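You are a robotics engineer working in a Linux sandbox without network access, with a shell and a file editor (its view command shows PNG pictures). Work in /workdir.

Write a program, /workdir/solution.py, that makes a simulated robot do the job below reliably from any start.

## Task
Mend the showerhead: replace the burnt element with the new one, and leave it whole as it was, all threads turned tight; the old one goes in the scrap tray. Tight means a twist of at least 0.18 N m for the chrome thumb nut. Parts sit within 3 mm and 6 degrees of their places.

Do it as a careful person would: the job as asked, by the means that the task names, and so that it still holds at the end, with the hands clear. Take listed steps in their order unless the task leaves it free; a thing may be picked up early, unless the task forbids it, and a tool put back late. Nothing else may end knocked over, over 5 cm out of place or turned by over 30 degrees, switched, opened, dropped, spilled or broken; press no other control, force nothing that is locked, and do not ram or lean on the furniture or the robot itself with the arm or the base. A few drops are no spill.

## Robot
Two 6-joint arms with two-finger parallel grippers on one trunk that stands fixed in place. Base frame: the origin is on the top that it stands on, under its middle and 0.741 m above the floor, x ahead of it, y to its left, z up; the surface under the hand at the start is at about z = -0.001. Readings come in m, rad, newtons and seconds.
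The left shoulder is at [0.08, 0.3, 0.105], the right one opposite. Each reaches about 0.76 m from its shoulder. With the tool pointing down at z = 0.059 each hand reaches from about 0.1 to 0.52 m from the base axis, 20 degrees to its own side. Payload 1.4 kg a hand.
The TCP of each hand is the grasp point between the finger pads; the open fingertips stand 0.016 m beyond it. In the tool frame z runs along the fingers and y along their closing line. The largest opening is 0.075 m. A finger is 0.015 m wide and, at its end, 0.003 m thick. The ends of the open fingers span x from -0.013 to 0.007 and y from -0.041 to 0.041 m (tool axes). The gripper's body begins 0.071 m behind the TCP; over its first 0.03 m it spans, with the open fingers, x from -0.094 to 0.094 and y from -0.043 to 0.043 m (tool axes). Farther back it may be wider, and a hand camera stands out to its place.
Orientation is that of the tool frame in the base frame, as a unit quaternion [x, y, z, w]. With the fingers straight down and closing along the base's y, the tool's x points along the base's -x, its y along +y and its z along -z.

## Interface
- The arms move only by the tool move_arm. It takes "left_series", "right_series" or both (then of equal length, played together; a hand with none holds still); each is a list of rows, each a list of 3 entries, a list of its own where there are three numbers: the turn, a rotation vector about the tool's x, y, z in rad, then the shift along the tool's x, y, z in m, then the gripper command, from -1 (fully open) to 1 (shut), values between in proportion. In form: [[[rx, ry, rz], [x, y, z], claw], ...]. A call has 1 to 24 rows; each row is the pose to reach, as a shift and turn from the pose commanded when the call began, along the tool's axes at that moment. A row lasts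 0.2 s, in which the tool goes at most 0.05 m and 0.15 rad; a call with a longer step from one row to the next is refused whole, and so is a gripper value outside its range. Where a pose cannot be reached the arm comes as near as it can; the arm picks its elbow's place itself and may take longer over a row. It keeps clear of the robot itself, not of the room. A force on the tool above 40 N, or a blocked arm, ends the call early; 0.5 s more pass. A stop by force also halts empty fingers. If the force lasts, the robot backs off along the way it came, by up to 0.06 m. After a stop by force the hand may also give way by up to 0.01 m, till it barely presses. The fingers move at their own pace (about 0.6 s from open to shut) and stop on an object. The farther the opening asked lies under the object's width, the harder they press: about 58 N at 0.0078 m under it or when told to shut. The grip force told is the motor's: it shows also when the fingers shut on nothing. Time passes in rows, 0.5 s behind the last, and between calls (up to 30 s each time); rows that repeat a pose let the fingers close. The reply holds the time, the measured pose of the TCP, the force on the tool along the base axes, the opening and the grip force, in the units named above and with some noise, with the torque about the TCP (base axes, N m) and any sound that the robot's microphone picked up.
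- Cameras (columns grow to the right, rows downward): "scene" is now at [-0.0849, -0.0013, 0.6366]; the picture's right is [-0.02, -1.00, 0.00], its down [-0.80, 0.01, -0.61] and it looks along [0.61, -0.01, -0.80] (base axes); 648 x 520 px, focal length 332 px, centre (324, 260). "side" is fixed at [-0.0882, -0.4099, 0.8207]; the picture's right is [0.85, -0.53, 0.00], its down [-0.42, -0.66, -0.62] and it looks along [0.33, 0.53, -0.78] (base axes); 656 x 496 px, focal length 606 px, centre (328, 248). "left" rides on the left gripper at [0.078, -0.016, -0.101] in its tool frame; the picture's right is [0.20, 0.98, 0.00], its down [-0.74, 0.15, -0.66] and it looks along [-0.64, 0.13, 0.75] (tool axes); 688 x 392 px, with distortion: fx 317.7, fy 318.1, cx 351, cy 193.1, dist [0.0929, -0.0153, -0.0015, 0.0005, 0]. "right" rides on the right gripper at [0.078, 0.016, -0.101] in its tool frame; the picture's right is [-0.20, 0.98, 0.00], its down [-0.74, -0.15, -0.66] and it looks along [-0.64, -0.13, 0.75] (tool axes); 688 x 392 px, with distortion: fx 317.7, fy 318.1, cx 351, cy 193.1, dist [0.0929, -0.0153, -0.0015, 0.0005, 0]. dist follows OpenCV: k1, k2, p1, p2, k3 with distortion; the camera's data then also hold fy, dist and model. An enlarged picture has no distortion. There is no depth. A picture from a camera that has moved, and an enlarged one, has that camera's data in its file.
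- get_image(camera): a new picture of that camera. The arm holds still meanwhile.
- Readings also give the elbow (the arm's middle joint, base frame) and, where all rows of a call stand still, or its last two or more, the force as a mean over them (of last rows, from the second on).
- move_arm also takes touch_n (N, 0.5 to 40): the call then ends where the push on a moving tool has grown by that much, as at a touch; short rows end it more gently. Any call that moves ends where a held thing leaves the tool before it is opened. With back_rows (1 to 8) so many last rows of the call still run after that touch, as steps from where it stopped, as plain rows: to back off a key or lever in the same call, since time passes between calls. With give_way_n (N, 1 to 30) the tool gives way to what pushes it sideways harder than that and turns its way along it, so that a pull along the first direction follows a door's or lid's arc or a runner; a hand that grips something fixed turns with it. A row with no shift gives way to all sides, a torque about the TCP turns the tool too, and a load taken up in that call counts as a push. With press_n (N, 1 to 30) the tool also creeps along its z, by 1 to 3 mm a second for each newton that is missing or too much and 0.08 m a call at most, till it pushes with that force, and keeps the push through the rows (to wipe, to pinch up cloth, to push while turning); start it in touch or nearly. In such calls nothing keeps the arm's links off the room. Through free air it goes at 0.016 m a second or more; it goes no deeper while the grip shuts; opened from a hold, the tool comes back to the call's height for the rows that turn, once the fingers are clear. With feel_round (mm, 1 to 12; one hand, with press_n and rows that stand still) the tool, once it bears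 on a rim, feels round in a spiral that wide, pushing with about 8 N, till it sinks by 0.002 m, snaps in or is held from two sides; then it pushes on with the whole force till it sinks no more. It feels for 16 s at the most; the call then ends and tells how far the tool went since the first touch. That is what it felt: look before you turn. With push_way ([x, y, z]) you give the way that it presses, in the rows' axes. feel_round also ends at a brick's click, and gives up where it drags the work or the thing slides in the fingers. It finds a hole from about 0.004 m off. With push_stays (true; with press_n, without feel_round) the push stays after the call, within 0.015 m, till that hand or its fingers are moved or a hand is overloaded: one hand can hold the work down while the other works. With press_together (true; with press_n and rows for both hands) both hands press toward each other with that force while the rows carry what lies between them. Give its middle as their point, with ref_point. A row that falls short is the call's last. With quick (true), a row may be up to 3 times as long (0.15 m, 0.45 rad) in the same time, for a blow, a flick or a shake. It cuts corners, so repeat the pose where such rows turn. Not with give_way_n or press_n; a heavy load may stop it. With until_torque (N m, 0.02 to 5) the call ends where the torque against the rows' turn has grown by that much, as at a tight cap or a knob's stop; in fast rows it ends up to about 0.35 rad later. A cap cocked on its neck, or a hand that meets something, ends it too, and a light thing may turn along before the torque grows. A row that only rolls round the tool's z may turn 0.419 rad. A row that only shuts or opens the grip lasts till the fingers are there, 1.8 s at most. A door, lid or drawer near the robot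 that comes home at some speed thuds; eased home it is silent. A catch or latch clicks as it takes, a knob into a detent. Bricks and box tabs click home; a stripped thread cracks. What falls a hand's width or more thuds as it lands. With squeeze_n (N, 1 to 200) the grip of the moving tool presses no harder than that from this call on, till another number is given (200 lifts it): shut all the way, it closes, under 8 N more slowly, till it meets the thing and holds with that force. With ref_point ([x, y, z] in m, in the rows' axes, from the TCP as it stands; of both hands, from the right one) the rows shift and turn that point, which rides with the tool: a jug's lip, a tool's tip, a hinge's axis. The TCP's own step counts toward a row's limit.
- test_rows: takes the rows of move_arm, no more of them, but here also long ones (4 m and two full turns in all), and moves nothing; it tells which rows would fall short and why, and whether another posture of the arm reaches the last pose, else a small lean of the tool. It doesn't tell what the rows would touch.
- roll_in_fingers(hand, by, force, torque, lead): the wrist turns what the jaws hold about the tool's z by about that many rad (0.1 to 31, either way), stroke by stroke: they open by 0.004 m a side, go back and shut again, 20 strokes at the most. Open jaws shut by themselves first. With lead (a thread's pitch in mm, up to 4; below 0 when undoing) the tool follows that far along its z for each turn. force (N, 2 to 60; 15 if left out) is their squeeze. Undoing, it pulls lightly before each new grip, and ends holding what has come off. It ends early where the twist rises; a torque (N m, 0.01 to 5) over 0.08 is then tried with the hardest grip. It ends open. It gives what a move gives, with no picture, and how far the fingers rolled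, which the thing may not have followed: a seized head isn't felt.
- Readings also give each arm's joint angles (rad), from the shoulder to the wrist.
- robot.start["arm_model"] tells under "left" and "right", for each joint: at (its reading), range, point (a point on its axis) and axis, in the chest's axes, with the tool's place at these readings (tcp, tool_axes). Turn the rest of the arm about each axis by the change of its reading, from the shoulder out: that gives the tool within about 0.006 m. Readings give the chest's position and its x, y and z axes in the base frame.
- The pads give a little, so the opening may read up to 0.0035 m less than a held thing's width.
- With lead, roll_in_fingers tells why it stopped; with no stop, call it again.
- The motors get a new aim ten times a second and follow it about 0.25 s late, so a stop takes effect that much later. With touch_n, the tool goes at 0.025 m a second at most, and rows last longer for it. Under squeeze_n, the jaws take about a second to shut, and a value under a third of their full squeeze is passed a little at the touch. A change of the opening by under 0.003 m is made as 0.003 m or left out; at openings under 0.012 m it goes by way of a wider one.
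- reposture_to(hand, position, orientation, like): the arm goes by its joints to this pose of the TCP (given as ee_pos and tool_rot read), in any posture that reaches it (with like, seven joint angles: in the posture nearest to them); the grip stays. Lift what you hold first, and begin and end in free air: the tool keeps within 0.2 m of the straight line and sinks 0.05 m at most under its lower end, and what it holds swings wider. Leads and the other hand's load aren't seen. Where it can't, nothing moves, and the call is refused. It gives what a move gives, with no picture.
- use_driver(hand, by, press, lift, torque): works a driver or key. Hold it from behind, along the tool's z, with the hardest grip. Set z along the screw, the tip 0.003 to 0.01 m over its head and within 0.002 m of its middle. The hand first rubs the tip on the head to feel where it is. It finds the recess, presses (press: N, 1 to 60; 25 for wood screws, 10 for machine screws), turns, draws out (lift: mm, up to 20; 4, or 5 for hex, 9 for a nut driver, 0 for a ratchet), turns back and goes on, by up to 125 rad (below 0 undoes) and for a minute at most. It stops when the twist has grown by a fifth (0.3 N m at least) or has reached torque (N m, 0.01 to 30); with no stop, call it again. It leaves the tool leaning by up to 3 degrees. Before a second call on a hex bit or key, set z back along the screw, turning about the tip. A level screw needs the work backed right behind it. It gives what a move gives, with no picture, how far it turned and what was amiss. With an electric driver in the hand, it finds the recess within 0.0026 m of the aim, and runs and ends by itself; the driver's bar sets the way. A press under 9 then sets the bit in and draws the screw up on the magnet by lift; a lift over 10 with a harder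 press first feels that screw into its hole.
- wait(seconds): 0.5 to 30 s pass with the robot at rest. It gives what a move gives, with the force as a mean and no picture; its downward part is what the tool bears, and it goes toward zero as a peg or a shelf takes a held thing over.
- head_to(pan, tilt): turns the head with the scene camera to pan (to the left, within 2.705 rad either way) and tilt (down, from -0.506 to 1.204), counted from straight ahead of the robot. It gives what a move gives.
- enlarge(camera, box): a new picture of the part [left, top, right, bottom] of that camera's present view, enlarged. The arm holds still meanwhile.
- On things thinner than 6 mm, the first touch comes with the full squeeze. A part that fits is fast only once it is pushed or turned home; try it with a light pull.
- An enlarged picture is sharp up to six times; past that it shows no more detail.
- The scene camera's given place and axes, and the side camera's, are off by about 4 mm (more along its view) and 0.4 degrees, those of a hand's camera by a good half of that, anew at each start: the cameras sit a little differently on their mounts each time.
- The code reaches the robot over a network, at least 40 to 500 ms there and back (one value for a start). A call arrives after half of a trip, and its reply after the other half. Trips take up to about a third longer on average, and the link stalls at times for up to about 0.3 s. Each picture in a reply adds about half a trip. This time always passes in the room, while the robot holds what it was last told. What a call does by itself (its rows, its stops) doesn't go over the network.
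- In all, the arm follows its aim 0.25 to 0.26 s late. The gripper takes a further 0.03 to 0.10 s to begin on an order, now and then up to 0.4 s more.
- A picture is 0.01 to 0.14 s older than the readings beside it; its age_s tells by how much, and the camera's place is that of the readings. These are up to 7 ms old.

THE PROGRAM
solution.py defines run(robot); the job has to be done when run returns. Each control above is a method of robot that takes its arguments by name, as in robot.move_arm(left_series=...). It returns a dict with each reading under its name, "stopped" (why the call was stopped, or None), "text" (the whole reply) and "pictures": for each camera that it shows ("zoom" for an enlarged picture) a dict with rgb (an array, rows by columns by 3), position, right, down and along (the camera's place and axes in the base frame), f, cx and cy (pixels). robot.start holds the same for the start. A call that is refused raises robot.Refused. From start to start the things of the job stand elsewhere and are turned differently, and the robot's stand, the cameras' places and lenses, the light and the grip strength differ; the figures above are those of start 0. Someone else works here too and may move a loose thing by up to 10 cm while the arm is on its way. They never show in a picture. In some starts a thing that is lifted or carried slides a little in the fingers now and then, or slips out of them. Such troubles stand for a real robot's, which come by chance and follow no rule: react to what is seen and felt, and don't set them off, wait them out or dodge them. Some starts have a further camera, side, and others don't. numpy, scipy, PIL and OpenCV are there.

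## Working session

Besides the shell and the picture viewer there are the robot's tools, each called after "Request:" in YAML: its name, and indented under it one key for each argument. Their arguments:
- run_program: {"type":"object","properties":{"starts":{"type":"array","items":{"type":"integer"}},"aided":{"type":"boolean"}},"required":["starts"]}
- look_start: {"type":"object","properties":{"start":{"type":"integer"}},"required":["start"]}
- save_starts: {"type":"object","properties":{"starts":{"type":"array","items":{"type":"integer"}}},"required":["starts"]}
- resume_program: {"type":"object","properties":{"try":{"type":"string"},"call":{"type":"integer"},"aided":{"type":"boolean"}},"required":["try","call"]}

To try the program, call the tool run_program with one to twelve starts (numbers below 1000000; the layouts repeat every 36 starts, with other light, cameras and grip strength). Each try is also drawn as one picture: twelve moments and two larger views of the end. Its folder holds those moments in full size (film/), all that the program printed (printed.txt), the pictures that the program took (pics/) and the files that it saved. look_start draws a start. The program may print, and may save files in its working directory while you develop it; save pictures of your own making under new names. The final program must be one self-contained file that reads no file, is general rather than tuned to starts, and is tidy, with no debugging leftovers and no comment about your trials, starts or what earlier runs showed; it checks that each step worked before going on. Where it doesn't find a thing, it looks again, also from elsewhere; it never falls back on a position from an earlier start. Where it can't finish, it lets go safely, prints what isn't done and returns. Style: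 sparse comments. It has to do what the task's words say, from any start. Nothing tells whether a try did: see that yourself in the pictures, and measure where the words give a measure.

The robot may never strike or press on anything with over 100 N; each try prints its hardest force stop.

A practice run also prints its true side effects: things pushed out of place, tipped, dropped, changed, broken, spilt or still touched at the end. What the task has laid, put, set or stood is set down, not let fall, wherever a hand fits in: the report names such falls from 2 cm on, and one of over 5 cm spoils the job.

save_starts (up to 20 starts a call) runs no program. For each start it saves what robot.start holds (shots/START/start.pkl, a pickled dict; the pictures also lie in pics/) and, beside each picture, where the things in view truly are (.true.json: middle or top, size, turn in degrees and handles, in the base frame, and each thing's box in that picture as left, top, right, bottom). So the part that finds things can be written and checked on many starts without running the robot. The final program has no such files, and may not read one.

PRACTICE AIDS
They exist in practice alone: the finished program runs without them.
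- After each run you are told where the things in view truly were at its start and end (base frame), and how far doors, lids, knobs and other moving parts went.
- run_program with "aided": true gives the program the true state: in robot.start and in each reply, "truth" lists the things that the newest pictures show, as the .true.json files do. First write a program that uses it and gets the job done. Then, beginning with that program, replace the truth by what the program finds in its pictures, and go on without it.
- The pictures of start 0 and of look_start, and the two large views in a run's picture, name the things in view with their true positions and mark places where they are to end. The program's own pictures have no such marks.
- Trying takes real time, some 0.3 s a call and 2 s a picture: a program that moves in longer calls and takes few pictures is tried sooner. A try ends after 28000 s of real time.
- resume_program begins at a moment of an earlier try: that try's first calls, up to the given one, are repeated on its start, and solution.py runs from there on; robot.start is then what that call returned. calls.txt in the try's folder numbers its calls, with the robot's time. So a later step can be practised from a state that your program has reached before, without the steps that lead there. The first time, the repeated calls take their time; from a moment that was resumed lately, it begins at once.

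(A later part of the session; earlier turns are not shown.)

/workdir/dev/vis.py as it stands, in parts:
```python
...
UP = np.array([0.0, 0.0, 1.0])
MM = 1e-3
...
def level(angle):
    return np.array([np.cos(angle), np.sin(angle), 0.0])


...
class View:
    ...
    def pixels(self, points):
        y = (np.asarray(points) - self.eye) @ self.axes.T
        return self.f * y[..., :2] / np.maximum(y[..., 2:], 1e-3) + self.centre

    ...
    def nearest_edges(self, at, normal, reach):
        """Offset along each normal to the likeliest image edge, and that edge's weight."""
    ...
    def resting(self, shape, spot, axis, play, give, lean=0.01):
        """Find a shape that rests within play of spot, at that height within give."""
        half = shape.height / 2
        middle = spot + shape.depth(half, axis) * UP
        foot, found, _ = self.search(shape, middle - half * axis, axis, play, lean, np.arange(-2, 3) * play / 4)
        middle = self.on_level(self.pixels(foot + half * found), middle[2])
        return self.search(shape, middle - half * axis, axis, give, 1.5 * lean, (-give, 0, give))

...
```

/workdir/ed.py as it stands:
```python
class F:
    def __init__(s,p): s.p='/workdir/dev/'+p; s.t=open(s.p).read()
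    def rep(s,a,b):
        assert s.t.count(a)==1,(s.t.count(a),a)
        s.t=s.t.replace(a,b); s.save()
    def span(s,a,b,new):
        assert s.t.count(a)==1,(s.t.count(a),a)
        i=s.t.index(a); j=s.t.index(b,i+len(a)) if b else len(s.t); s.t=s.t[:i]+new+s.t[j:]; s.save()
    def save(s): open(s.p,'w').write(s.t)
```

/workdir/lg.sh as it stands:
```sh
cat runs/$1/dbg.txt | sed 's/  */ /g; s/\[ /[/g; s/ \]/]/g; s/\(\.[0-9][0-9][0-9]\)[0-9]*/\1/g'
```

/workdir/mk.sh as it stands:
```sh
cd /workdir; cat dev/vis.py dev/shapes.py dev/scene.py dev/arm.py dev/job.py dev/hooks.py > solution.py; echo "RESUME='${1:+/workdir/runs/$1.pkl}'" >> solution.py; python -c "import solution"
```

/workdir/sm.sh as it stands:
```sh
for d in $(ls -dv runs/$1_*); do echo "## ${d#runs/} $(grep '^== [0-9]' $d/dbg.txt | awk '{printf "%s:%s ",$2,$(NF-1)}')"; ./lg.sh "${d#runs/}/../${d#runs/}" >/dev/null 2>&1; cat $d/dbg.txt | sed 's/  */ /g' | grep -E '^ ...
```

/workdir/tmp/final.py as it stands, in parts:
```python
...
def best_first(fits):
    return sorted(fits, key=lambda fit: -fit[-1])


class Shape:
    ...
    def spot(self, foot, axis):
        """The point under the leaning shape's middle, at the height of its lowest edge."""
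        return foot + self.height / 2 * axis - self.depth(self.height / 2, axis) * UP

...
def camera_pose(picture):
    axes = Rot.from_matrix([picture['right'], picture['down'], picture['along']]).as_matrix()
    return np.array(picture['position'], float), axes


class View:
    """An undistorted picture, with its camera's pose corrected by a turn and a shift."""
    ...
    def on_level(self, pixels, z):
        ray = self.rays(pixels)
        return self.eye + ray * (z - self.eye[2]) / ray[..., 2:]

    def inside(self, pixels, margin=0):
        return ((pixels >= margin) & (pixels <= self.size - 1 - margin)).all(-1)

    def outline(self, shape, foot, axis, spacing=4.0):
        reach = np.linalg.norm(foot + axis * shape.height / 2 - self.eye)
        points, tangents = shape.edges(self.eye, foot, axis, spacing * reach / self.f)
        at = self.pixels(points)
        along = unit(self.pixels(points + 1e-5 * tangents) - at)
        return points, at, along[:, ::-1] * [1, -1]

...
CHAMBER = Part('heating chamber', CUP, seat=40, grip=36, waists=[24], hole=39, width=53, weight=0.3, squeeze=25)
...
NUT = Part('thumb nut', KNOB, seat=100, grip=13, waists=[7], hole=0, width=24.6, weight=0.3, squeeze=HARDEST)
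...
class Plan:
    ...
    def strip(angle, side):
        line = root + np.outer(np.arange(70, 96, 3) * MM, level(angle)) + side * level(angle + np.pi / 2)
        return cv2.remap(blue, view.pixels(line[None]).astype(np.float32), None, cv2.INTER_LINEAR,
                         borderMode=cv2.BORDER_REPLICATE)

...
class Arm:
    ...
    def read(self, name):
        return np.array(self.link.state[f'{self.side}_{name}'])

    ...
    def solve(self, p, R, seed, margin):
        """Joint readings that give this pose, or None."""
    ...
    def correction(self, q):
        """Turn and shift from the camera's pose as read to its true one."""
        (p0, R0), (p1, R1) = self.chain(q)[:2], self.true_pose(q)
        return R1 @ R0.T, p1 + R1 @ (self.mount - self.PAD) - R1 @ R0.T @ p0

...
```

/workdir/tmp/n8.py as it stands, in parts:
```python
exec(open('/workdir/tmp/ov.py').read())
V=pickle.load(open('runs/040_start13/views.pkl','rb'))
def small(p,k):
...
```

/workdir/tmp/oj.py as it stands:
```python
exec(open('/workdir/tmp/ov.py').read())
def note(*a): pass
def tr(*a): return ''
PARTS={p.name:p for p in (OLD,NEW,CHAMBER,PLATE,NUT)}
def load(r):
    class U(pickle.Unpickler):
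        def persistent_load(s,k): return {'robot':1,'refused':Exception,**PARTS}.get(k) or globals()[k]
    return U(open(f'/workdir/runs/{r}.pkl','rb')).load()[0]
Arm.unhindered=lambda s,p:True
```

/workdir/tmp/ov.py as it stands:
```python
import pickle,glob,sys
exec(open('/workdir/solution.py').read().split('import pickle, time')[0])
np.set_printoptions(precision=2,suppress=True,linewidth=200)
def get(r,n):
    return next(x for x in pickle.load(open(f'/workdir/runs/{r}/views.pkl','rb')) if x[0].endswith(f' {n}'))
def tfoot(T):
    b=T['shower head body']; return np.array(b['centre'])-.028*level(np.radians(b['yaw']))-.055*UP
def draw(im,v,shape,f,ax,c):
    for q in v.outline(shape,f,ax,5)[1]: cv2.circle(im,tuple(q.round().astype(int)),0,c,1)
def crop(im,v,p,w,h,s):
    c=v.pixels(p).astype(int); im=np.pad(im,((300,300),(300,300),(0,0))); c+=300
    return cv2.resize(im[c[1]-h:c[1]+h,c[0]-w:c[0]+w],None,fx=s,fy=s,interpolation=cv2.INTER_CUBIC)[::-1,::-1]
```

View /workdir/tmp/a.png

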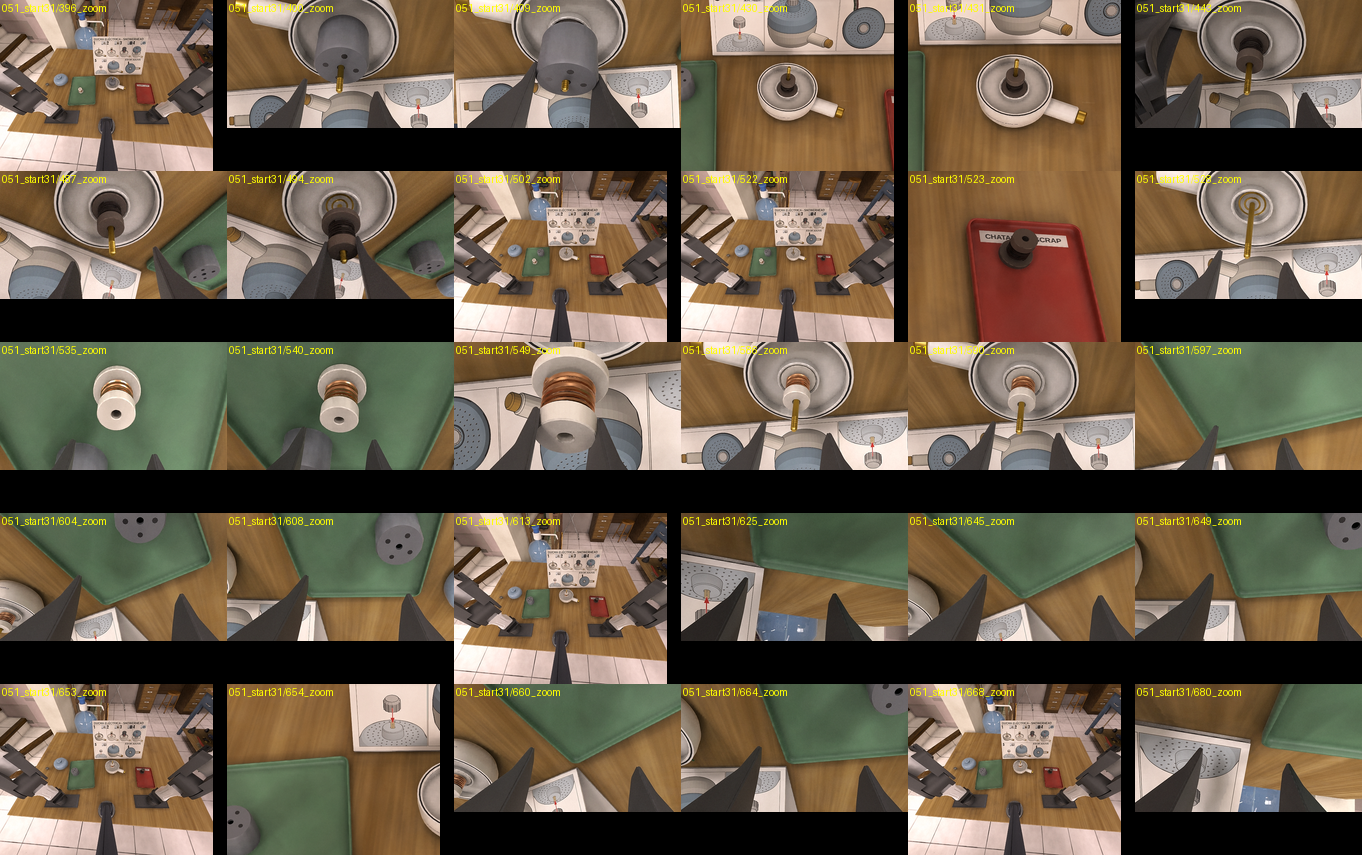

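View /workdir/tmp/b.png

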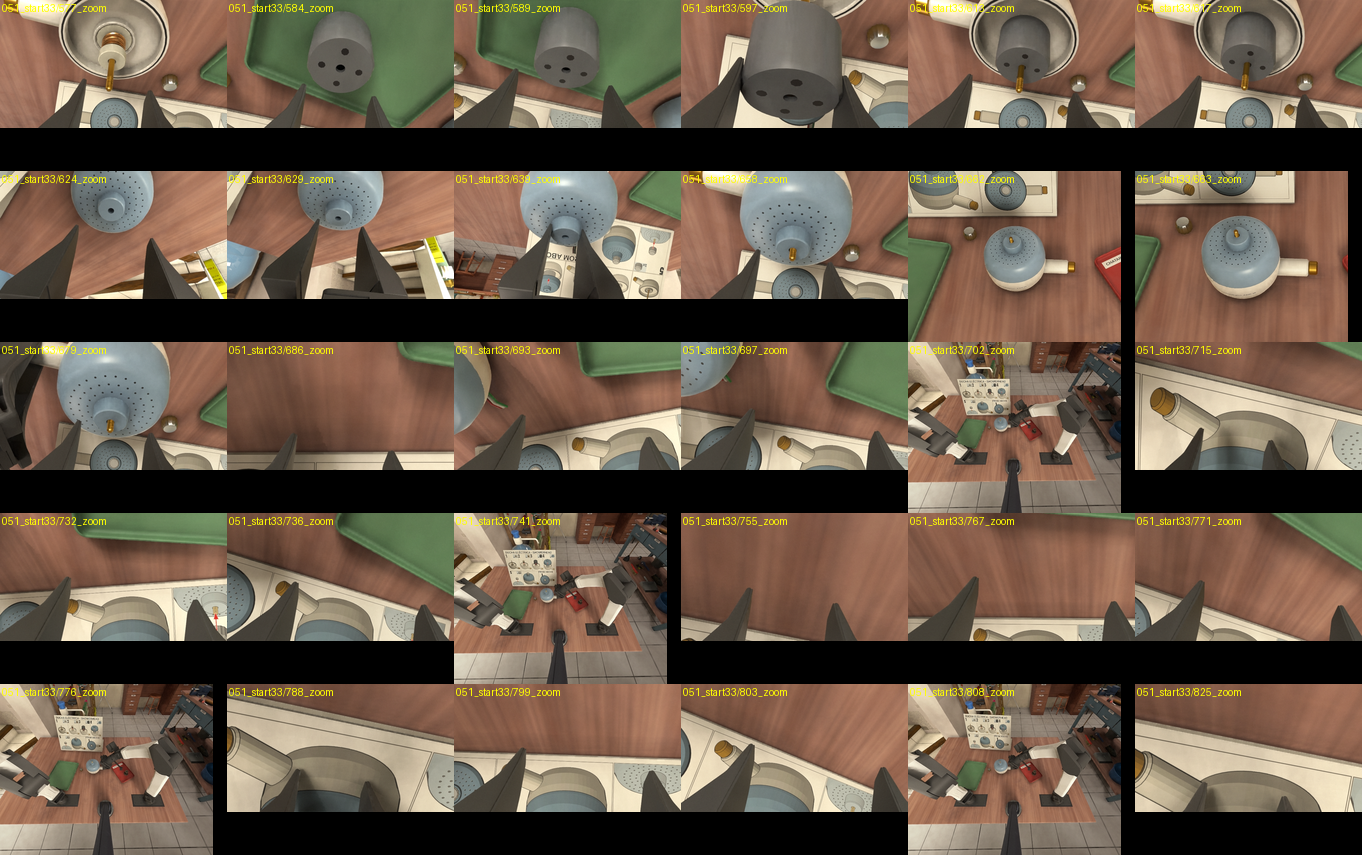

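```bash
cd /workdir; sed -n '/def look_round/,/def stands/p' dev/job.py | grep -n "note\|keep"; ./mk.sh; cat dev/vis.py
```

```text
21:        keep('fallen', views[0]), keep('fallen', views[-1])
27:            note('fallen', guess * 1000, [((f * 1000).round(), a.round(2), round(s, 2)) for f, a, s in fits[:1]], [round(f[2], 2) for f in fits[:8]], tr(part.name))
import contextlib
import functools
import itertools

import cv2
import numpy as np
from scipy.optimize import least_squares
from scipy.spatial.transform import Rotation as Rot

UP = np.array([0.0, 0.0, 1.0])
MM = 1e-3


def unit(v):
    return v / np.linalg.norm(v, axis=-1, keepdims=True)


def turn(v):
    return Rot.from_rotvec(v).as_matrix()


def level(angle):
    return np.array([np.cos(angle), np.sin(angle), 0.0])


def apart(a, b):
    return np.linalg.norm((a - b)[..., :2], axis=-1)


def wrap(angle):
    return (angle + np.pi) % (2 * np.pi) - np.pi


def best_first(fits):
    return sorted(fits, key=lambda fit: -fit[-1])


class Shape:
    """Solid of revolution. An outline lists (radius, height, crease shows) in mm, anticlockwise."""

    CELL = 0.2 * MM

    def __init__(self, *outlines):
        self.outlines = [np.array(o, float) * [MM, MM, 1] for o in outlines]
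        self.corners = np.vstack(self.outlines)[:, :2]
        self.radius, self.height = self.corners.max(0)
        solid = np.zeros((int(self.height / self.CELL) + 8, int(self.radius / self.CELL) + 4), np.uint8)
        for o in self.outlines:
            cv2.fillPoly(solid, [np.round(o[:, :2] / self.CELL + [0, 3]).astype(np.int32)], 1)
        self.solid = cv2.erode(solid, np.ones((5, 5), np.uint8))
        beneath = np.maximum.accumulate(np.pad(solid, (0, 100))[::-1])[::-1]
        self.clearance = cv2.distanceTransform(1 - beneath, cv2.DIST_C, 3) * self.CELL

    def lookup(self, grid, offsets):
        row = (offsets[..., 2] / self.CELL + 3.5).clip(0, grid.shape[0] - 1)
        column = (np.hypot(offsets[..., 0], offsets[..., 1]) / self.CELL + 0.5).clip(0, grid.shape[1] - 1)
        return grid[row.astype(int), column.astype(int)]

    def gap(self, offsets):
        """How near points, given from the foot, come to the upright shape or to the space beneath it."""
        return self.lookup(self.clearance, offsets).min()

    def depth(self, height, axis):
        """How far the leaning shape reaches below the point at this height on its axis."""
        return ((self.corners - [0, height]) @ [np.hypot(*axis[:2]), -axis[2]]).max()

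    def spot(self, foot, axis):
        """The point under the leaning shape's middle, at the height of its lowest edge."""
        return foot + self.height / 2 * axis - self.depth(self.height / 2, axis) * UP

    def edges(self, eye, foot, axis, spacing):
        """Points and tangents of the contours and creases seen from eye."""
        ez = (eye - foot) @ axis
        ex = eye - foot - ez * axis
        rho = np.linalg.norm(ex)
        points, tangents = [], []
        for o in self.outlines:
            side = np.roll(o[:, :2], -1, 0) - o[:, :2]
            gain = side[:, 1] * rho
            bias = -side[:, 1] * o[:, 0] - side[:, 0] * (ez - o[:, 1])
            for i, (r, h, crease) in enumerate(o):
                if crease < 0:
                    continue
                if r > 0:
                    phi = np.linspace(-np.pi, np.pi, int(2 * np.pi * r / spacing) + 8, endpoint=False)
                    before, after = (gain[k] * np.cos(phi) + bias[k] > 0 for k in (i - 1, i))
                    convex = side[i - 1, 0] * side[i, 1] > side[i - 1, 1] * side[i, 0]
                    phi = phi[(before != after) & convex | before & after & (crease > 0)]
                    points.append(np.c_[r * np.cos(phi), r * np.sin(phi), np.full(len(phi), h)])
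                    tangents.append(np.c_[-np.sin(phi), np.cos(phi), 0 * phi])
                if abs(bias[i]) < abs(gain[i]) and r + side[i, 0] / 2 > 0:
                    n = int(np.hypot(*side[i]) / spacing) + 1
                    rh = o[i, :2] + np.outer((np.arange(n) + 0.5) / n, side[i])
                    c = -bias[i] / gain[i]
                    for s in (np.sqrt(1 - c * c), -np.sqrt(1 - c * c)):
                        spread = np.array([[c, s, 0], [0, 0, 1]])
                        points.append(rh @ spread)
                        tangents.append(np.tile(unit(side[i]) @ spread, (n, 1)))
        points, tangents = np.vstack(points), np.vstack(tangents)
        ray = unit([rho, 0, ez] - points)
        share = np.cumsum(np.linalg.norm(np.cross(tangents, ray), axis=1))
        keep = np.diff(np.floor(share), prepend=0) > 0
        points, tangents, ray = points[keep], tangents[keep], ray[keep]
        way = np.linspace(0.06, 1, 50) ** 2 * np.hypot(2 * self.radius, self.height)
        seen = ~self.lookup(self.solid, points[:, None] + ray[:, None] * way[:, None]).any(1)
        frame = np.array([ex / rho, np.cross(axis, ex / rho), axis])
        return foot + points[seen] @ frame, tangents[seen] @ frame


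class Fingertips:
    """Outline of the open fingers as the hand's camera sees it, in the tool frame."""

    height = 0.0
    CORNERS = np.array([(-17.8, 37.5, 0), (-4.55, 37.5, 14.86), (6.3, 37.5, 14.86), (6.3, 40.2, 14.86),
                        (6.3, 42.15, 4)]) * MM

    def edges(self, eye, foot, axis, spacing):
        points, tangents = [], []
        for corners in (self.CORNERS, self.CORNERS * [1, -1, 1]):
            for a, b, n in zip(corners, corners[1:], (14, 8, 4, 14)):
                points.append(a + np.outer((np.arange(n) + 0.5) / n, b - a))
                tangents.append(np.tile(unit(b - a), (n, 1)))
        return foot + np.vstack(points), np.vstack(tangents)


def camera_pose(picture):
    axes = Rot.from_matrix([picture['right'], picture['down'], picture['along']]).as_matrix()
    return np.array(picture['position'], float), axes


class View:
    """An undistorted picture, with its camera's pose corrected by a turn and a shift."""

    def __init__(self, picture, spin=np.eye(3), shift=np.zeros(3)):
        self.rgb = np.ascontiguousarray(picture['rgb'])
        eye, axes = camera_pose(picture)
        self.eye, self.axes = spin @ eye + shift, axes @ spin.T
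        self.f = picture['f']
        self.centre = np.array([picture['cx'], picture['cy']]) - 0.5
        self.size = np.array(self.rgb.shape[1::-1])
        tone = np.log(cv2.GaussianBlur(self.rgb.astype(np.float32), (0, 0), 0.8) + 40)
        self.tone = tone @ np.float32([[0.33, 1, -0.6], [0.34, 0, 1.2], [0.33, -1, -0.6]])

    def pixels(self, points):
        y = (np.asarray(points) - self.eye) @ self.axes.T
        return self.f * y[..., :2] / np.maximum(y[..., 2:], 1e-3) + self.centre

    def rays(self, pixels):
        xy = (np.asarray(pixels, float) - self.centre) / self.f
        return unit(np.concatenate([xy, np.ones_like(xy[..., :1])], -1) @ self.axes)

    def on_level(self, pixels, z):
        ray = self.rays(pixels)
        return self.eye + ray * (z - self.eye[2]) / ray[..., 2:]

    def inside(self, pixels, margin=0):
        return ((pixels >= margin) & (pixels <= self.size - 1 - margin)).all(-1)

    def outline(self, shape, foot, axis, spacing=4.0):
        reach = np.linalg.norm(foot + axis * shape.height / 2 - self.eye)
        points, tangents = shape.edges(self.eye, foot, axis, spacing * reach / self.f)
        at = self.pixels(points)
        along = unit(self.pixels(points + 1e-5 * tangents) - at)
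        return points, at, along[:, ::-1] * [1, -1]

    def nearest_edges(self, at, normal, reach):
        """Offset along each normal to the likeliest image edge, and that edge's weight."""
        n = int(2 * reach) + 3
        steps = np.arange(-n - 1, n + 2)
        grid = at[:, None] + normal[:, None] * steps[:, None]
        along = (normal[:, ::-1] * [1, -1])[:, None]
        lines = [cv2.remap(self.tone, (grid + k * along).astype(np.float32), None, cv2.INTER_LINEAR,
                           borderMode=cv2.BORDER_REPLICATE) for k in (-2, 0, 2)]
        line = sum(lines) / 3
        across = np.linalg.norm(line[:, 2:] - line[:, :-2], axis=2) / 2
        skew = np.linalg.norm(lines[2] - lines[0], axis=2)[:, 2:-2] / 4
        a, b, c = across[:, :-2], across[:, 1:-1], across[:, 2:]
        offset = steps[2:-2] + 0.5 * (c - a) / np.maximum(2 * b - a - c, 1e-6)
        weight = (b >= a) * (b > c) * b ** 2 / (b ** 2 + 0.02 ** 2 + (3 * skew) ** 2)
        best = (weight * b ** 0.3 * np.exp(-0.5 * (offset / reach) ** 2)).argmax(1)
        pick = np.arange(len(at)), best
        return offset[pick].clip(-n, n), weight[pick]

    def fit(self, shape, foot, axis, play=5 * MM, lean=0.05, reach=6.0):
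        """Refine a pose on the image's edges; play and lean say how far off it may be."""
        mid = shape.height / 2
        start, axis0 = foot + mid * axis, axis
        centre = start.copy()
        prior = np.diag(np.r_[np.ones(3) / play, np.ones(3) / lean] ** 2)
        for width in np.r_[np.geomspace(reach, 1.5, 6), 1.5, 1.5]:
            points, at, normal = self.outline(shape, centre - mid * axis, axis)
            ok = self.inside(at, 4)
            if ok.sum() < 12:
                return foot, axis0, 0.0
            points, at, normal = points[ok], at[ok], normal[ok]
            offset, weight = self.nearest_edges(at, normal, width)
            slope = np.stack([((self.pixels(points + 1e-6 * e) - at) * normal).sum(1) for e in np.eye(3)], 1) * 1e6
            jac = np.c_[slope, np.cross(points - centre, slope)]
            pull = prior @ np.r_[start - centre, np.cross(axis, axis0)]
            step = np.zeros(6)
            for scale in np.geomspace(width, max(0.7, width / 3), 4):
                w = 0.5 * weight / (1 + ((offset - jac @ step) / scale) ** 2) ** 2
                step = np.linalg.solve(jac.T * w @ jac + prior, jac.T * w @ offset + pull)
            centre, axis = centre + step[:3], turn(step[3:]) @ axis
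        return centre - mid * axis, axis, float(np.mean(weight * np.exp(-0.5 * (offset - jac @ step) ** 2)))

    def search(self, shape, foot, axis, play, lean=0.05, depths=(0.0,)):
        """Slide the outline over the image, within play of foot, and fit the best matches."""
        shrink, ways = 3, 12
        lift = axis * shape.height / 2
        reach = np.linalg.norm(foot + lift - self.eye)
        n = int(play / reach * self.f / shrink) + 1
        tone = cv2.resize(self.tone, None, fx=1 / shrink, fy=1 / shrink, interpolation=cv2.INTER_AREA)
        gx, gy = cv2.Sobel(tone, -1, 1, 0) / 8, cv2.Sobel(tone, -1, 0, 1) / 8
        maps = []
        for angle in np.arange(ways) * np.pi / ways:
            across = ((gx * np.cos(angle) + gy * np.sin(angle)) ** 2).sum(2)
            skew = ((gy * np.cos(angle) - gx * np.sin(angle)) ** 2).sum(2)
            match = (across / (across + 9 * skew + 0.04 ** 2)).astype(np.float32)
            maps.append(np.pad(cv2.GaussianBlur(match, (0, 0), 1), 2 * n + 2, constant_values=0.1))
        guesses = []
        for depth in depths:
            centre = self.eye + (foot + lift - self.eye) * (1 + depth / reach)
            _, at, normal = self.outline(shape, centre - lift, axis, 6)
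            ok = self.inside(at, -n * shrink)
            cells = np.round((at[ok] + 0.5) / shrink - 0.5).astype(int) + n + 2
            way = np.round(np.arctan2(normal[ok, 1], normal[ok, 0]) / np.pi * ways).astype(int) % ways
            votes = np.zeros((2 * n + 1, 2 * n + 1), np.float32)
            for (x, y), k in zip(cells, way):
                votes += maps[k][y:y + 2 * n + 1, x:x + 2 * n + 1] / len(way)
            for y, x in np.argwhere((votes == cv2.dilate(votes, np.ones((5, 5)))) & (votes > 0.8 * votes.max())):
                ray = self.rays(self.pixels(centre) + shrink * np.array([x - n, y - n]))
                guesses.append((self.eye + ray * (reach + depth) - lift, votes[y, x]))
        starts = [guess for guess, _ in best_first(guesses)[:4]] + [foot]
        return best_first(self.fit(shape, start, axis, min(play, 10 * MM), lean) for start in starts)[0]

    def resting(self, shape, spot, axis, play, give, lean=0.01):
        """Find a shape that rests within play of spot, at that height within give."""
        half = shape.height / 2
        middle = spot + shape.depth(half, axis) * UP
        foot, found, _ = self.search(shape, middle - half * axis, axis, play, lean, np.arange(-2, 3) * play / 4)
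        middle = self.on_level(self.pixels(foot + half * found), middle[2])
        return self.search(shape, middle - half * axis, axis, give, 1.5 * lean, (-give, 0, give))

    def standing(self, shape, spot, play, give):
        return self.resting(shape, spot, UP, play, give)[::2]

    def fallen(self, shape, spot, play):
        """Likely poses of a shape that stands or lies near spot, the best first."""
        fits = [self.resting(shape, spot, axis, play, 6 * MM, 0.1)
                for axis in [UP, -UP] + [level(angle) for angle in np.radians(np.arange(0, 360, 30))]]
        return best_first(fit for fit in fits if self.inside(self.outline(shape, *fit[:2])[1]).mean() > 0.7)

    def tumbled(self, shape, spot, play):
        """Likely poses of a shape that leans on something near spot, the best first."""
        middle = spot + shape.height / 2 * UP
        axes = [np.sqrt(1 - z * z) * level(2.4 * i) + z * UP for i, z in enumerate(np.linspace(0.99, -0.99, 100))]
        fits = [self.search(shape, middle - shape.height / 2 * axis, axis, play, 0.2, np.arange(-3, 4) * play / 4)
                for axis in axes]
        return best_first(self.search(shape, foot, axis, 15 * MM, 0.2, (-0.01, 0, 0.01))
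                          for foot, axis, _ in best_first(fits)[:10])
```

Request:
run_program:
  starts: [31,33,32,40]
  aided: true

```text
start 31: the program ran to its end; ended at 1403 s after 866 calls; force stops 0; side effects: none; picture: runs/052_start31/film.png
truly, at the start (base frame, m): shower head body middle [0.294, -0.071, 0.051], turned -120.0 degrees; pale blue spray plate middle [0.308, -0.047, 0.068], turned -120.0 degrees; new element middle [0.256, 0.204, 0.017], turned -119.0 degrees; chrome thumb nut middle [0.308, -0.047, 0.104], turned -120.0 degrees; scrap tray inside top [0.243, -0.296, -0.001], turned -94.0 degrees; scrap tray middle [0.243, -0.296, 0.002], turned -94.0 degrees; shower parts tray middle [0.271, 0.19, 0.002], turned -86.0 degrees; shower head leaflet middle [0.525, -0.099, 0.128], turned -89.0 degrees
truly, at the end (base frame, m): shower head body middle [0.308, -0.07, 0.051], turned -113.0 degrees; pale blue spray plate middle [0.32, -0.044, 0.068], turned -113.0 degrees; new element middle [0.319, -0.044, 0.054], turned -131.0 degrees; chrome thumb nut middle [0.319, -0.044, 0.104], turned -129.0 degrees; burnt element middle [0.291, -0.286, 0.017], turned -155.0 degrees; scrap tray inside top [0.243, -0.296, -0.001], turned -94.0 degrees; scrap tray middle [0.243, -0.296, 0.002], turned -94.0 degrees; shower parts tray middle [0.271, 0.19, 0.002], turned -86.0 degrees

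start 33: the program ran to its end; ended at 1362 s after 890 calls; force stops 0; side effects: none; picture: runs/052_start33/film.png
truly, at the start (base frame, m): shower head body middle [0.314, 0.074, 0.055], turned -91.0 degrees; pale blue spray plate middle [0.314, 0.102, 0.072], turned -91.0 degrees; new element middle [0.256, 0.376, 0.021], turned 23.0 degrees; chrome thumb nut middle [0.314, 0.102, 0.108], turned -91.0 degrees; scrap tray inside top [0.296, -0.143, 0.003], turned -61.0 degrees; shower head leaflet middle [0.557, 0.243, 0.132], turned -89.0 degrees; shower parts tray middle [0.269, 0.36, 0.006], turned -99.0 degrees; scrap tray middle [0.296, -0.143, 0.006], turned -61.0 degrees
truly, at the end (base frame, m): shower head body middle [0.321, 0.074, 0.055], turned -92.0 degrees; pale blue spray plate middle [0.322, 0.103, 0.072], turned -92.0 degrees; new element middle [0.322, 0.102, 0.058], turned -30.0 degrees; chrome thumb nut middle [0.322, 0.102, 0.108], turned -17.0 degrees; burnt element middle [0.274, -0.171, 0.021], turned -126.0 degrees; scrap tray inside top [0.296, -0.142, 0.003], turned -61.0 degrees; shower parts tray middle [0.269, 0.36, 0.006], turned -99.0 degrees; scrap tray middle [0.296, -0.142, 0.006], turned -61.0 degrees

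start 32: the program ran to its end; ended at 1716 s after 910 calls; force stops 0; side effects: none; picture: runs/052_start32/film.png
truly, at the start (base frame, m): shower head body middle [0.245, -0.032, 0.052], turned -113.0 degrees; pale blue spray plate middle [0.256, -0.007, 0.07], turned -113.0 degrees; new element middle [0.245, 0.232, 0.019], turned -97.0 degrees; chrome thumb nut middle [0.256, -0.007, 0.106], turned -113.0 degrees; scrap tray inside top [0.252, -0.277, 0.001], turned -63.0 degrees; shower parts tray middle [0.275, 0.237, 0.003], turned -78.0 degrees; scrap tray middle [0.252, -0.277, 0.003], turned -63.0 degrees; shower head leaflet middle [0.577, -0.077, 0.129], turned -82.0 degrees
truly, at the end (base frame, m): shower head body middle [0.253, -0.029, 0.052], turned -112.0 degrees; pale blue spray plate middle [0.263, -0.003, 0.07], turned -106.0 degrees; new element middle [0.263, -0.003, 0.055], turned -126.0 degrees; chrome thumb nut middle [0.263, -0.003, 0.106], turned -20.0 degrees; burnt element middle [0.257, -0.284, 0.019], turned -155.0 degrees; scrap tray inside top [0.252, -0.277, 0.001], turned -63.0 degrees; scrap tray middle [0.252, -0.277, 0.003], turned -63.0 degrees; shower parts tray middle [0.275, 0.237, 0.003], turned -78.0 degrees

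start 40: the program ran to its end; ended at 1837 s after 1171 calls; force stops 0; side effects: none; picture: runs/052_start40/film.png
truly, at the start (base frame, m): shower head body middle [0.322, -0.084, 0.046], turned -135.0 degrees; pale blue spray plate middle [0.342, -0.065, 0.064], turned -135.0 degrees; new element middle [0.237, 0.163, 0.013], turned 62.0 degrees; chrome thumb nut middle [0.342, -0.065, 0.1], turned -135.0 degrees; scrap tray inside top [0.274, -0.292, -0.005], turned -96.0 degrees; scrap tray middle [0.274, -0.292, -0.003], turned -96.0 degrees; shower parts tray middle [0.277, 0.16, -0.003], turned -97.0 degrees; shower head leaflet middle [0.571, -0.001, 0.123], turned -82.0 degrees
truly, at the end (base frame, m): shower head body middle [0.335, -0.083, 0.046], turned -135.0 degrees; pale blue spray plate middle [0.355, -0.062, 0.064], turned -128.0 degrees; chrome thumb nut middle [0.355, -0.063, 0.1], turned -64.0 degrees; burnt element middle [0.276, -0.291, 0.013], turned -156.0 degrees; scrap tray inside top [0.274, -0.292, -0.005], turned -96.0 degrees; scrap tray middle [0.274, -0.292, -0.003], turned -96.0 degrees; shower parts tray middle [0.277, 0.16, -0.003], turned -97.0 degrees
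```

```bash
cd /workdir; ./sm.sh 052 170; for s in 31 33 32 40; do echo $s; ./lg.sh 052_start$s | grep -E "^fallen" | sed 's/array//g; s/np.float64//g' | cut -c1-230; done
```

```text
## 052_start31 0:0 1:68 2:70 3:87 4:126 5:307 6:348 7:383 8:479 9:541 10:581 11:619 12:851 13:864 
stance [-119. -112. 0. -22. 20. -108. 1. 47. 17.]
stance [-119. -112. 0. -22. 20. -108. 1. 47. 17.]
STOP 825 stopped in row 17 (left hand): the torque grew by the amount asked [0.3156, -0.0468, 0.1191] [0.2824, -0.1214, 0.0361]
== DONE 866
## 052_start32 0:0 1:67 2:69 3:91 4:134 5:338 6:378 7:411 8:516 9:594 10:632 11:673 12:895 13:908 
stance [-113. -99. 0. -9. 20. -94. 14. 57. 17.]
stance [-113. -99. 0. -9. 20. -94. 14. 57. 17.]
STOP 870 stopped in row 17 (left hand): the torque grew by the amount asked [0.2596, -0.0128, 0.1238] [0.23, -0.1046, 0.0212]
== DONE 910
## 052_start33 0:0 1:74 2:76 3:85 4:94 5:285 6:327 7:359 8:457 9:560 10:597 11:635 12:874 13:888 
stance [-91. -91. 0. -1. 20. -86. 22. 57. 23.]
stance [-91. -91. 0. -1. 20. -86. 22. 57. 23.]
MOVED 473 new element [0.256, 0.376, 0.021] [0.197, 0.425, 0.021] 0
TROUBLE 474 put_on Trouble('the new element is no longer where it was seen'
STOP 842 stopped in row 3 (left hand): the torque grew by the amount asked [0.3207, 0.1079, 0.1166] [0.3222, 0.0092, 0.0305]
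== DONE 890
## 052_start40 0:0 1:70 2:72 3:93 4:135 5:353 6:396 7:432 8:530 9:604 10:653 11:695 12:1131 13:1169 
stance [-135. -121. 0. -31. 25. -117. -9. 40. 17.]
stance [-135. -121. 0. -31. 25. -117. -9. 40. 17.]
TROUBLE 891 put_on Trouble('the thumb nut does not go onto the stud'
STOP 1107 stopped in row 4 (left hand): the torque grew by the amount asked [0.3526, -0.0644, 0.1144] [0.3021, -0.1448, 0.0188]
== DONE 1171
31
33
fallen [264.418 373.991 5.078] [(([206., 424., 5.]), ([-0.01, -0.01, 1.]), 0.64)] [0.64, 0.16, 0.15, 0.15, 0.12, 0.12, 0.11, 0.11] new:[197 425 21] y31 t0
32
40
fallen [302.6 125.004 -3.802] [(([302., 126., -4.]), ([0.02, -0.01, 1.]), 0.49)] [0.49, 0.49, 0.33, 0.29, 0.29, 0.28, 0.28, 0.27] nut:[303 123 4] y-55 t0
```

```bash
cd /workdir && cat > tmp/op.py <<'E'
exec(open('/workdir/tmp/oj.py').read())
import json
def pic(r,n):
    c=json.load(open(f'/workdir/runs/{r}/pics/{n:03d}_zoom.json')); c['rgb']=cv2.imread(f'/workdir/runs/{r}/pics/{n:03d}_zoom.png')[...,::-1].copy(); return c
def handview(a,c):
    eye,axes=camera_pose(c); R=axes.T@a.sight; p=eye-R@a.eye
    e=a.error; a.error=0*e; q=a.solve(p+R@a.PAD,R,a.zero,-1); a.error=e
    v=View(c,*a.correction(q)); v.q=q; return v
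E
cat > tmp/t13.py <<'E'
exec(open('/workdir/tmp/op.py').read())
ims=[]
for s,part,pairs in((31,CHAMBER,[(604,608),(660,664)]),(33,NUT,[(693,697),(732,736)])):
    J=load(f'052_start{s}/c9')
    for pr in pairs:
        vs=[handview(J.left,pic(f'051_start{s}',n)) for n in pr]; shape=part.shape
        g=np.mean([v.on_level(v.size/2,J.table+shape.height/2) for v in vs],0); g[2]=J.table+.002
        for search,least in [(View.fallen, 0.42), (View.tumbled, 0.47)]:
            fits=best_first((f,a,sc,min(sc,b.search(shape,f,a,.003,.03)[2])) for v,b in itertools.permutations(vs) for f,a,sc in search(v,shape,g,.05))
            f,a,s1,s2=fits[0]
            print(s,pr,search.__name__,(g*1000).round(),(shape.spot(f,a)*1000).round(),a,round(s1,2),round(s2,2),[round(v.inside(v.outline(shape,f,a)[1]).mean(),2) for v in vs])
            if s2>least: break
        for v in vs:
            im=v.rgb[...,::-1].copy(); draw(im,v,shape,f,a,(0,0,255)); im=cv2.resize(cv2.erode(im,np.ones((2,2))),(344,196),interpolation=cv2.INTER_AREA); ims.append(im)
cv2.imwrite('tmp/a.png',np.vstack([np.hstack(ims[:4]),np.hstack(ims[4:])]))
E
python tmp/t13.py | sed 's/np.float64//g'
```

```text
31 (604, 608) fallen [335. 163.  -1.] [426.  90.  -4.] [-0.1  -0.99  0.07] 0.31 0.23 [(1.0), (1.0)]
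31 (604, 608) tumbled [335. 163.  -1.] [333. 180.   0.] [-0.68 -0.03 -0.73] 0.61 0.59 [(1.0), (1.0)]
31 (660, 664) fallen [357. 134.  -1.] [425.  83.  -1.] [-0.39 -0.92  0.06] 0.54 0.32 [(1.0), (1.0)]
31 (660, 664) tumbled [357. 134.  -1.] [424.  88.  -3.] [-0.19 -0.98  0.11] 0.72 0.32 [(1.0), (1.0)]
33 (693, 697) fallen [422. 208.   2.] [485. 196.   0.] [-0.04  1.    0.07] 0.35 0.3 [(1.0), (1.0)]
33 (693, 697) tumbled [422. 208.   2.] [456. 265. -12.] [-0.7   0.01 -0.71] 0.58 0.55 [(1.0), (1.0)]
33 (732, 736) fallen [447. 265.   2.] [504. 233.   1.] [-0.74 -0.67 -0.02] 0.27 0.25 [(1.0), (1.0)]
33 (732, 736) tumbled [447. 265.   2.] [470. 257.  -3.] [ 0.75 -0.01  0.66] 0.59 0.59 [(1.0), (1.0)]
```

View /workdir/tmp/a.png

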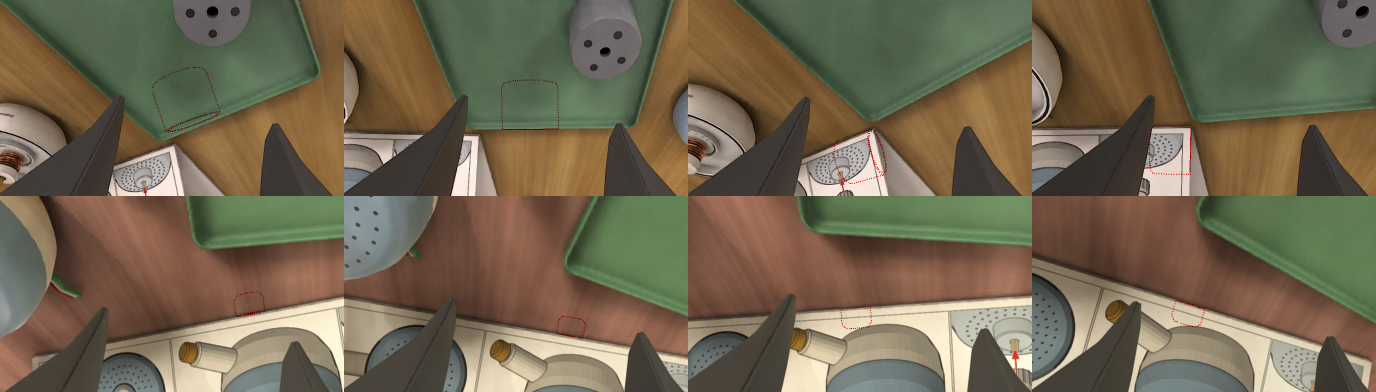

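```bash
cd /workdir; cat > tmp/e.py <<'E'
from ed import F
f=F('vis.py')
f.span("    def fallen(self, shape, spot, play):",None,'''    def support(self, shape, foot, axis):
        """How well the image's edges bear the outline out all the way round."""
        _, at, normal = self.outline(shape, foot, axis)
        offset, weight = self.nearest_edges(at, normal, 1.5)
        found = weight * np.exp(-0.5 * offset ** 2) * self.inside(at, 4)
        angle = np.arctan2(*(at - self.pixels(foot + shape.height / 2 * axis)).T)
        sector = (angle // (np.pi / 6)).astype(int) % 12
        means = np.bincount(sector, found, 12) / np.bincount(sector, minlength=12).clip(1)
        return np.sort(means)[2:8].mean()

    def fallen(self, shape, spot, play):
        """Likely poses of a shape that stands or lies near spot, the best first."""
        fits = [self.resting(shape, spot, axis, play, 6 * MM, 0.1)
                for axis in [UP, -UP] + [level(angle) for angle in np.radians(np.arange(0, 360, 30))]]
        return best_first((foot, axis, self.support(shape, foot, axis)) for foot, axis, _ in fits)

    def tumbled(self, shape, spot, play):
        """Likely poses of a shape that leans on something near spot, the best first."""
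        def search(foot, axis, play, depths):
            foot, axis, score = self.search(shape, foot, axis, play, 0.2, depths)
            return foot, axis, self.support(shape, foot, axis)

        middle = spot + shape.height / 2 * UP
        axes = [np.sqrt(1 - z * z) * level(2.4 * i) + z * UP for i, z in enumerate(np.linspace(0.99, -0.99, 100))]
        fits = [search(middle - shape.height / 2 * axis, axis, play, np.arange(-3, 4) * play / 4) for axis in axes]
        return best_first(search(foot, axis, 15 * MM, (-0.01, 0, 0.01)) for foot, axis, _ in best_first(fits)[:10])
''')
E
PYTHONPATH=. python tmp/e.py; ./mk.sh; cat > tmp/mkset.py <<'E'
exec(open('/workdir/tmp/op.py').read())
import re,os
cases=[]
for d in sorted(glob.glob('runs/04[4-8]*')+glob.glob('runs/05*')+glob.glob('runs/03[89]*')+glob.glob('runs/04[0-3]*')):
    if not os.path.exists(d+'/views.pkl'): continue
    L=[l for l in open(d+'/dbg.txt') if l.startswith(('fallen','perch','tumb'))]
    if not L: continue
    V=[x for x in pickle.load(open(d+'/views.pkl','rb')) if x[0].startswith(('fallen','perch','tumb'))]
    print(d,[x[0] for x in V]); 
    for l in L: print('    ',re.sub(r'\s+',' ',l)[:40],'...',l.split(']')[-2][-24:],l.split(']')[-1].strip())
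    cases.append((d,V,L))
pickle.dump(cases,open('tmp/cases.pkl','wb'))
E
python tmp/mkset.py
```

```text
runs/038_start13 ['perch 359']
     perch [289.2 117.1 60.3] [-0.12 -0.6 0.7 ...  52 chamber:[297 110  76 y-105 t38
runs/039_start13 ['perch 359']
     perch [289.6 117.4 60.3] [-0.12 -0.6 0.7 ...  52 chamber:[297 110  76 y-105 t38
runs/040_start13 ['perch 359']
     perch [289.1 117.1 60.1] [-0.12 -0.6 0.7 ...  52 chamber:[297 110  76 y-105 t38
runs/041_start13 ['perch 359', 'fallen 398', 'fallen 402', 'fallen 474', 'fallen 479', 'fallen 536', 'fallen 540', 'fallen 551', 'fallen 555', 'fallen 566', 'fallen 570', 'fallen 581', 'fallen 585', 'fallen 597', 'fallen 601', 'fallen 610', 'fallen 614', 'fallen 626', 'fallen 630', 'fallen 641', 'fallen 645', 'fallen 656', 'fallen 660', 'fallen 671', 'fallen 675', 'fallen 686', 'fallen 690']
     perch [289.5 117.8 60.3] [-0.12 -0.6 0.7 ...  52 chamber:[297 110  76 y-105 t38
     fallen [357.27 546.084 -8.787] [(array([ ...  chamber:[363 548  12 y36 t0
     fallen [371.471 218.387 -6.124] [(array( ...  nut:[423 217   0 y11 t180
     fallen [363.832 220.465 -12.211] [(array ...  nut:[378 227   4 y144 t86
     fallen [367.901 223.51 -7.811] [(array([ ...  nut:[378 227   4 y144 t86
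     fallen [368.432 222.022 -9.468] [(array( ...  nut:[378 227   4 y144 t86
     fallen [367.859 222.555 -8.29 ] [(array( ...  nut:[378 227   4 y144 t86
     fallen [367.989 223.558 -8.006] [(array( ...  nut:[378 227   4 y144 t86
     fallen [368.594 223.578 -8.221] [(array( ...  nut:[378 227   4 y144 t86
     fallen [367.844 223.055 -8.207] [(array( ...  nut:[378 227   4 y144 t86
     fallen [367.944 223.474 -7.639] [(array( ...  nut:[378 227   4 y144 t86
     fallen [369.09 223.341 -9.054] [(array([ ...  nut:[378 227   4 y144 t86
     fallen [368.43 224.339 -8.224] [(array([ ...  nut:[378 227   4 y144 t86
     fallen [368.082 224.402 -8.331] [(array( ...  nut:[378 227   4 y144 t86
runs/042_start13 ['perch 359', 'fallen 395', 'fallen 399', 'fallen 430', 'fallen 435', 'fallen 504', 'fallen 509', 'fallen 583', 'fallen 588', 'fallen 632', 'fallen 637', 'fallen 676', 'fallen 681', 'fallen 724', 'fallen 728', 'fallen 771', 'fallen 775']
     perch [289.7 117.5 60.4] [-0.12 -0.6 0.7 ...  52 chamber:[297 110  76 y-105 t38
     fallen [396.835 567.954 -3.117] [(array( ...  chamber:[402 573  12 y38 t0
     fallen [396.182 569.561 -6.124] [(array( ...  chamber:[403 583  12 y35 t0
     fallen [488.721 326.015 -6.124] [(array( ...  nut:[499 326   0 y-99 t0
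     fallen [489.073 325.303 -6.124] [(array( ...  nut:[482 321   0 y-100 t0
     fallen [375.919 216.337 -6.848] [(array( ...  chamber:[382 220  12 y-24 t0
     fallen [352.511 541.884 -6.124] [(array( ...  chamber:[354 514  12 y22 t0
     fallen [387.759 213.087 -10.221] [(array ...  chamber:[397 213  18 y77 t90
     fallen [396.322 557.454 -12.626] [(array ...  chamber:[403 564  12 y168 t0
runs/043_start15 ['fallen 574', 'fallen 578']
     fallen [486.141 208.113 -6.247] [(array( ...  chamber:[441 262  18 y-107 t0
runs/043_start36 ['fallen 598', 'fallen 602']
     fallen [363.673 477.704 2.147] [(array([ ...  plate:[317 484  26 y-64 t0
runs/043_start42 ['fallen 454', 'fallen 459']
     fallen [285.404 217.39 2.658] [(array([3 ...  new:[372 245  19 y72 t0
     fallen [285.404 217.39 2.658] [(array([3 ...  new:[372 245  19 y72 t0
runs/043_start43 ['fallen 467', 'fallen 471']
     fallen [248.915 165.218 5.614] [(array([ ...  new:[199 191  18 y147 t0
runs/044_start13 ['fallen 365', 'fallen 365', 'fallen 409', 'fallen 409', 'fallen 451', 'fallen 451', 'fallen 593', 'fallen 593', 'fallen 614', 'fallen 614', 'fallen 635', 'fallen 635', 'fallen 657', 'fallen 657', 'fallen 678', 'fallen 678', 'fallen 699', 'fallen 699']
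     fallen [287.658 110.964 44.466] [(array( ...  chamber:[297 110  76 y-105 t38
     fallen [288.546 111.768 44.265] [(array( ...  chamber:[297 110  76 y-113 t38
     fallen [400.705 571.596 -8.812] [(array( ...  chamber:[408 577  12 y22 t0
     fallen [294.206 111.191 43.691] [(array( ...  burnt:[339 102  54 y-114 t73
     fallen [294.324 111.025 43.67 ] [(array( ...  burnt:[339 102  54 y-114 t73
     fallen [294.839 110.856 43.784] [(array( ...  burnt:[339 102  54 y-114 t73
     fallen [294.206 111.163 43.617] [(array( ...  burnt:[339 102  54 y-114 t73
     fallen [294.654 110.803 43.645] [(array( ...  burnt:[339 102  54 y-114 t73
     fallen [294.663 110.874 43.569] [(array( ...  burnt:[339 102  54 y-114 t73
runs/045_start13 ['fallen 365', 'fallen 365', 'fallen 408', 'fallen 408', 'fallen 575', 'fallen 575', 'fallen 596', 'fallen 596', 'fallen 616', 'fallen 616', 'fallen 637', 'fallen 637', 'fallen 657', 'fallen 657', 'fallen 679', 'fallen 679']
     fallen [287.89 111.233 44.029] [(array([ ...  chamber:[297 110  76 y-105 t38
     fallen [400.172 570.626 -10.717] [(array ...  chamber:[407 574  12 y39 t0
     fallen [292.745 115.062 43.875] [(array( ...  burnt:[305  91  49 y54 t108
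     fallen [295.392 113.732 43.972] [(array( ...  burnt:[305  91  49 y54 t108
     fallen [294.829 113.676 43.843] [(array( ...  burnt:[305  91  49 y54 t108
     fallen [295.211 113.679 44.014] [(array( ...  burnt:[305  91  49 y54 t108
     fallen [294.431 114.061 43.745] [(array( ...  burnt:[305  91  49 y54 t108
     fallen [294.662 113.899 43.614] [(array( ...  burnt:[305  91  49 y54 t108
runs/046_start13 ['fallen 365', 'fallen 365', 'fallen 409', 'fallen 409', 'fallen 538', 'fallen 538', 'fallen 589', 'fallen 589', 'fallen 620', 'fallen 620', 'fallen 700', 'fallen 700', 'fallen 742', 'fallen 742', 'fallen 838', 'fallen 838', 'fallen 852', 'fallen 852', 'fallen 898', 'fallen 898']
     fallen [287.641 111.117 44.177] [(array( ...  chamber:[297 110  76 y-105 t38
     fallen [399.468 570.56 -7.758] [(array([ ...  chamber:[406 574  12 y38 t0
     fallen [293.803 113.099 43.897] [(array( ...  burnt:[325 100  49 y-142 t108
     fallen [ 248.095 -133.316 -4.718] [(arra ...  burnt:[ 257 -128   13 y-35 t0
     fallen [ 248.329 -134.135 -6.124] [(arra ...  burnt:[ 261 -125   13 y-33 t0
     fallen [293.047 112.591 44.614] [(array( ...  new:[279 135  55 y58 t20
     fallen [375.287 220.257 -6.404] [(array( ...  new:[388 225   9 y85 t0
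     fallen [292.579 112.168 44.286] [(array( ...  chamber:[407  92  18 y-100 t90
     fallen [398.834 88.083 -8.603] [(array([ ...  chamber:[407  92  18 y-100 t90
     fallen [393.648 566.807 -7.871] [(array( ...  chamber:[423 547  12 y-118 t0
runs/047_start13 ['fallen 362', 'fallen 362', 'fallen 406', 'fallen 406', 'fallen 501', 'fallen 501', 'fallen 546', 'fallen 546', 'fallen 663', 'fallen 663', 'fallen 677', 'fallen 677']
     fallen [287.606 110.642 44.136] [(array( ...  chamber:[297 110  76 y-105 t38
     fallen [400.065 570.029 -8.817] [(array( ...  chamber:[407 573  12 y39 t0
     fallen [288.348 111.492 44.124] [(array( ...  plate:[314 146  77 y-80 t30
     fallen [346.503 361.619 -3.632] [(array( ...  plate:[358 366  22 y36 t0
     fallen [289.996 111.909 44.094] [(array( ...  nut:[375 211   0 y-46 t0
     fallen [368.108 207.535 -10.865] [(array ...  nut:[375 211   0 y-46 t0
runs/052_start33 ['fallen 502', 'fallen 502']
     fallen [264.418 373.991 5.078] [(array([ ...  new:[197 425  21 y31 t0
runs/052_start40 ['fallen 903', 'fallen 903']
     fallen [302.6 125.004 -3.802] [(array([3 ...  nut:[303 123   4 y-55 t0
```

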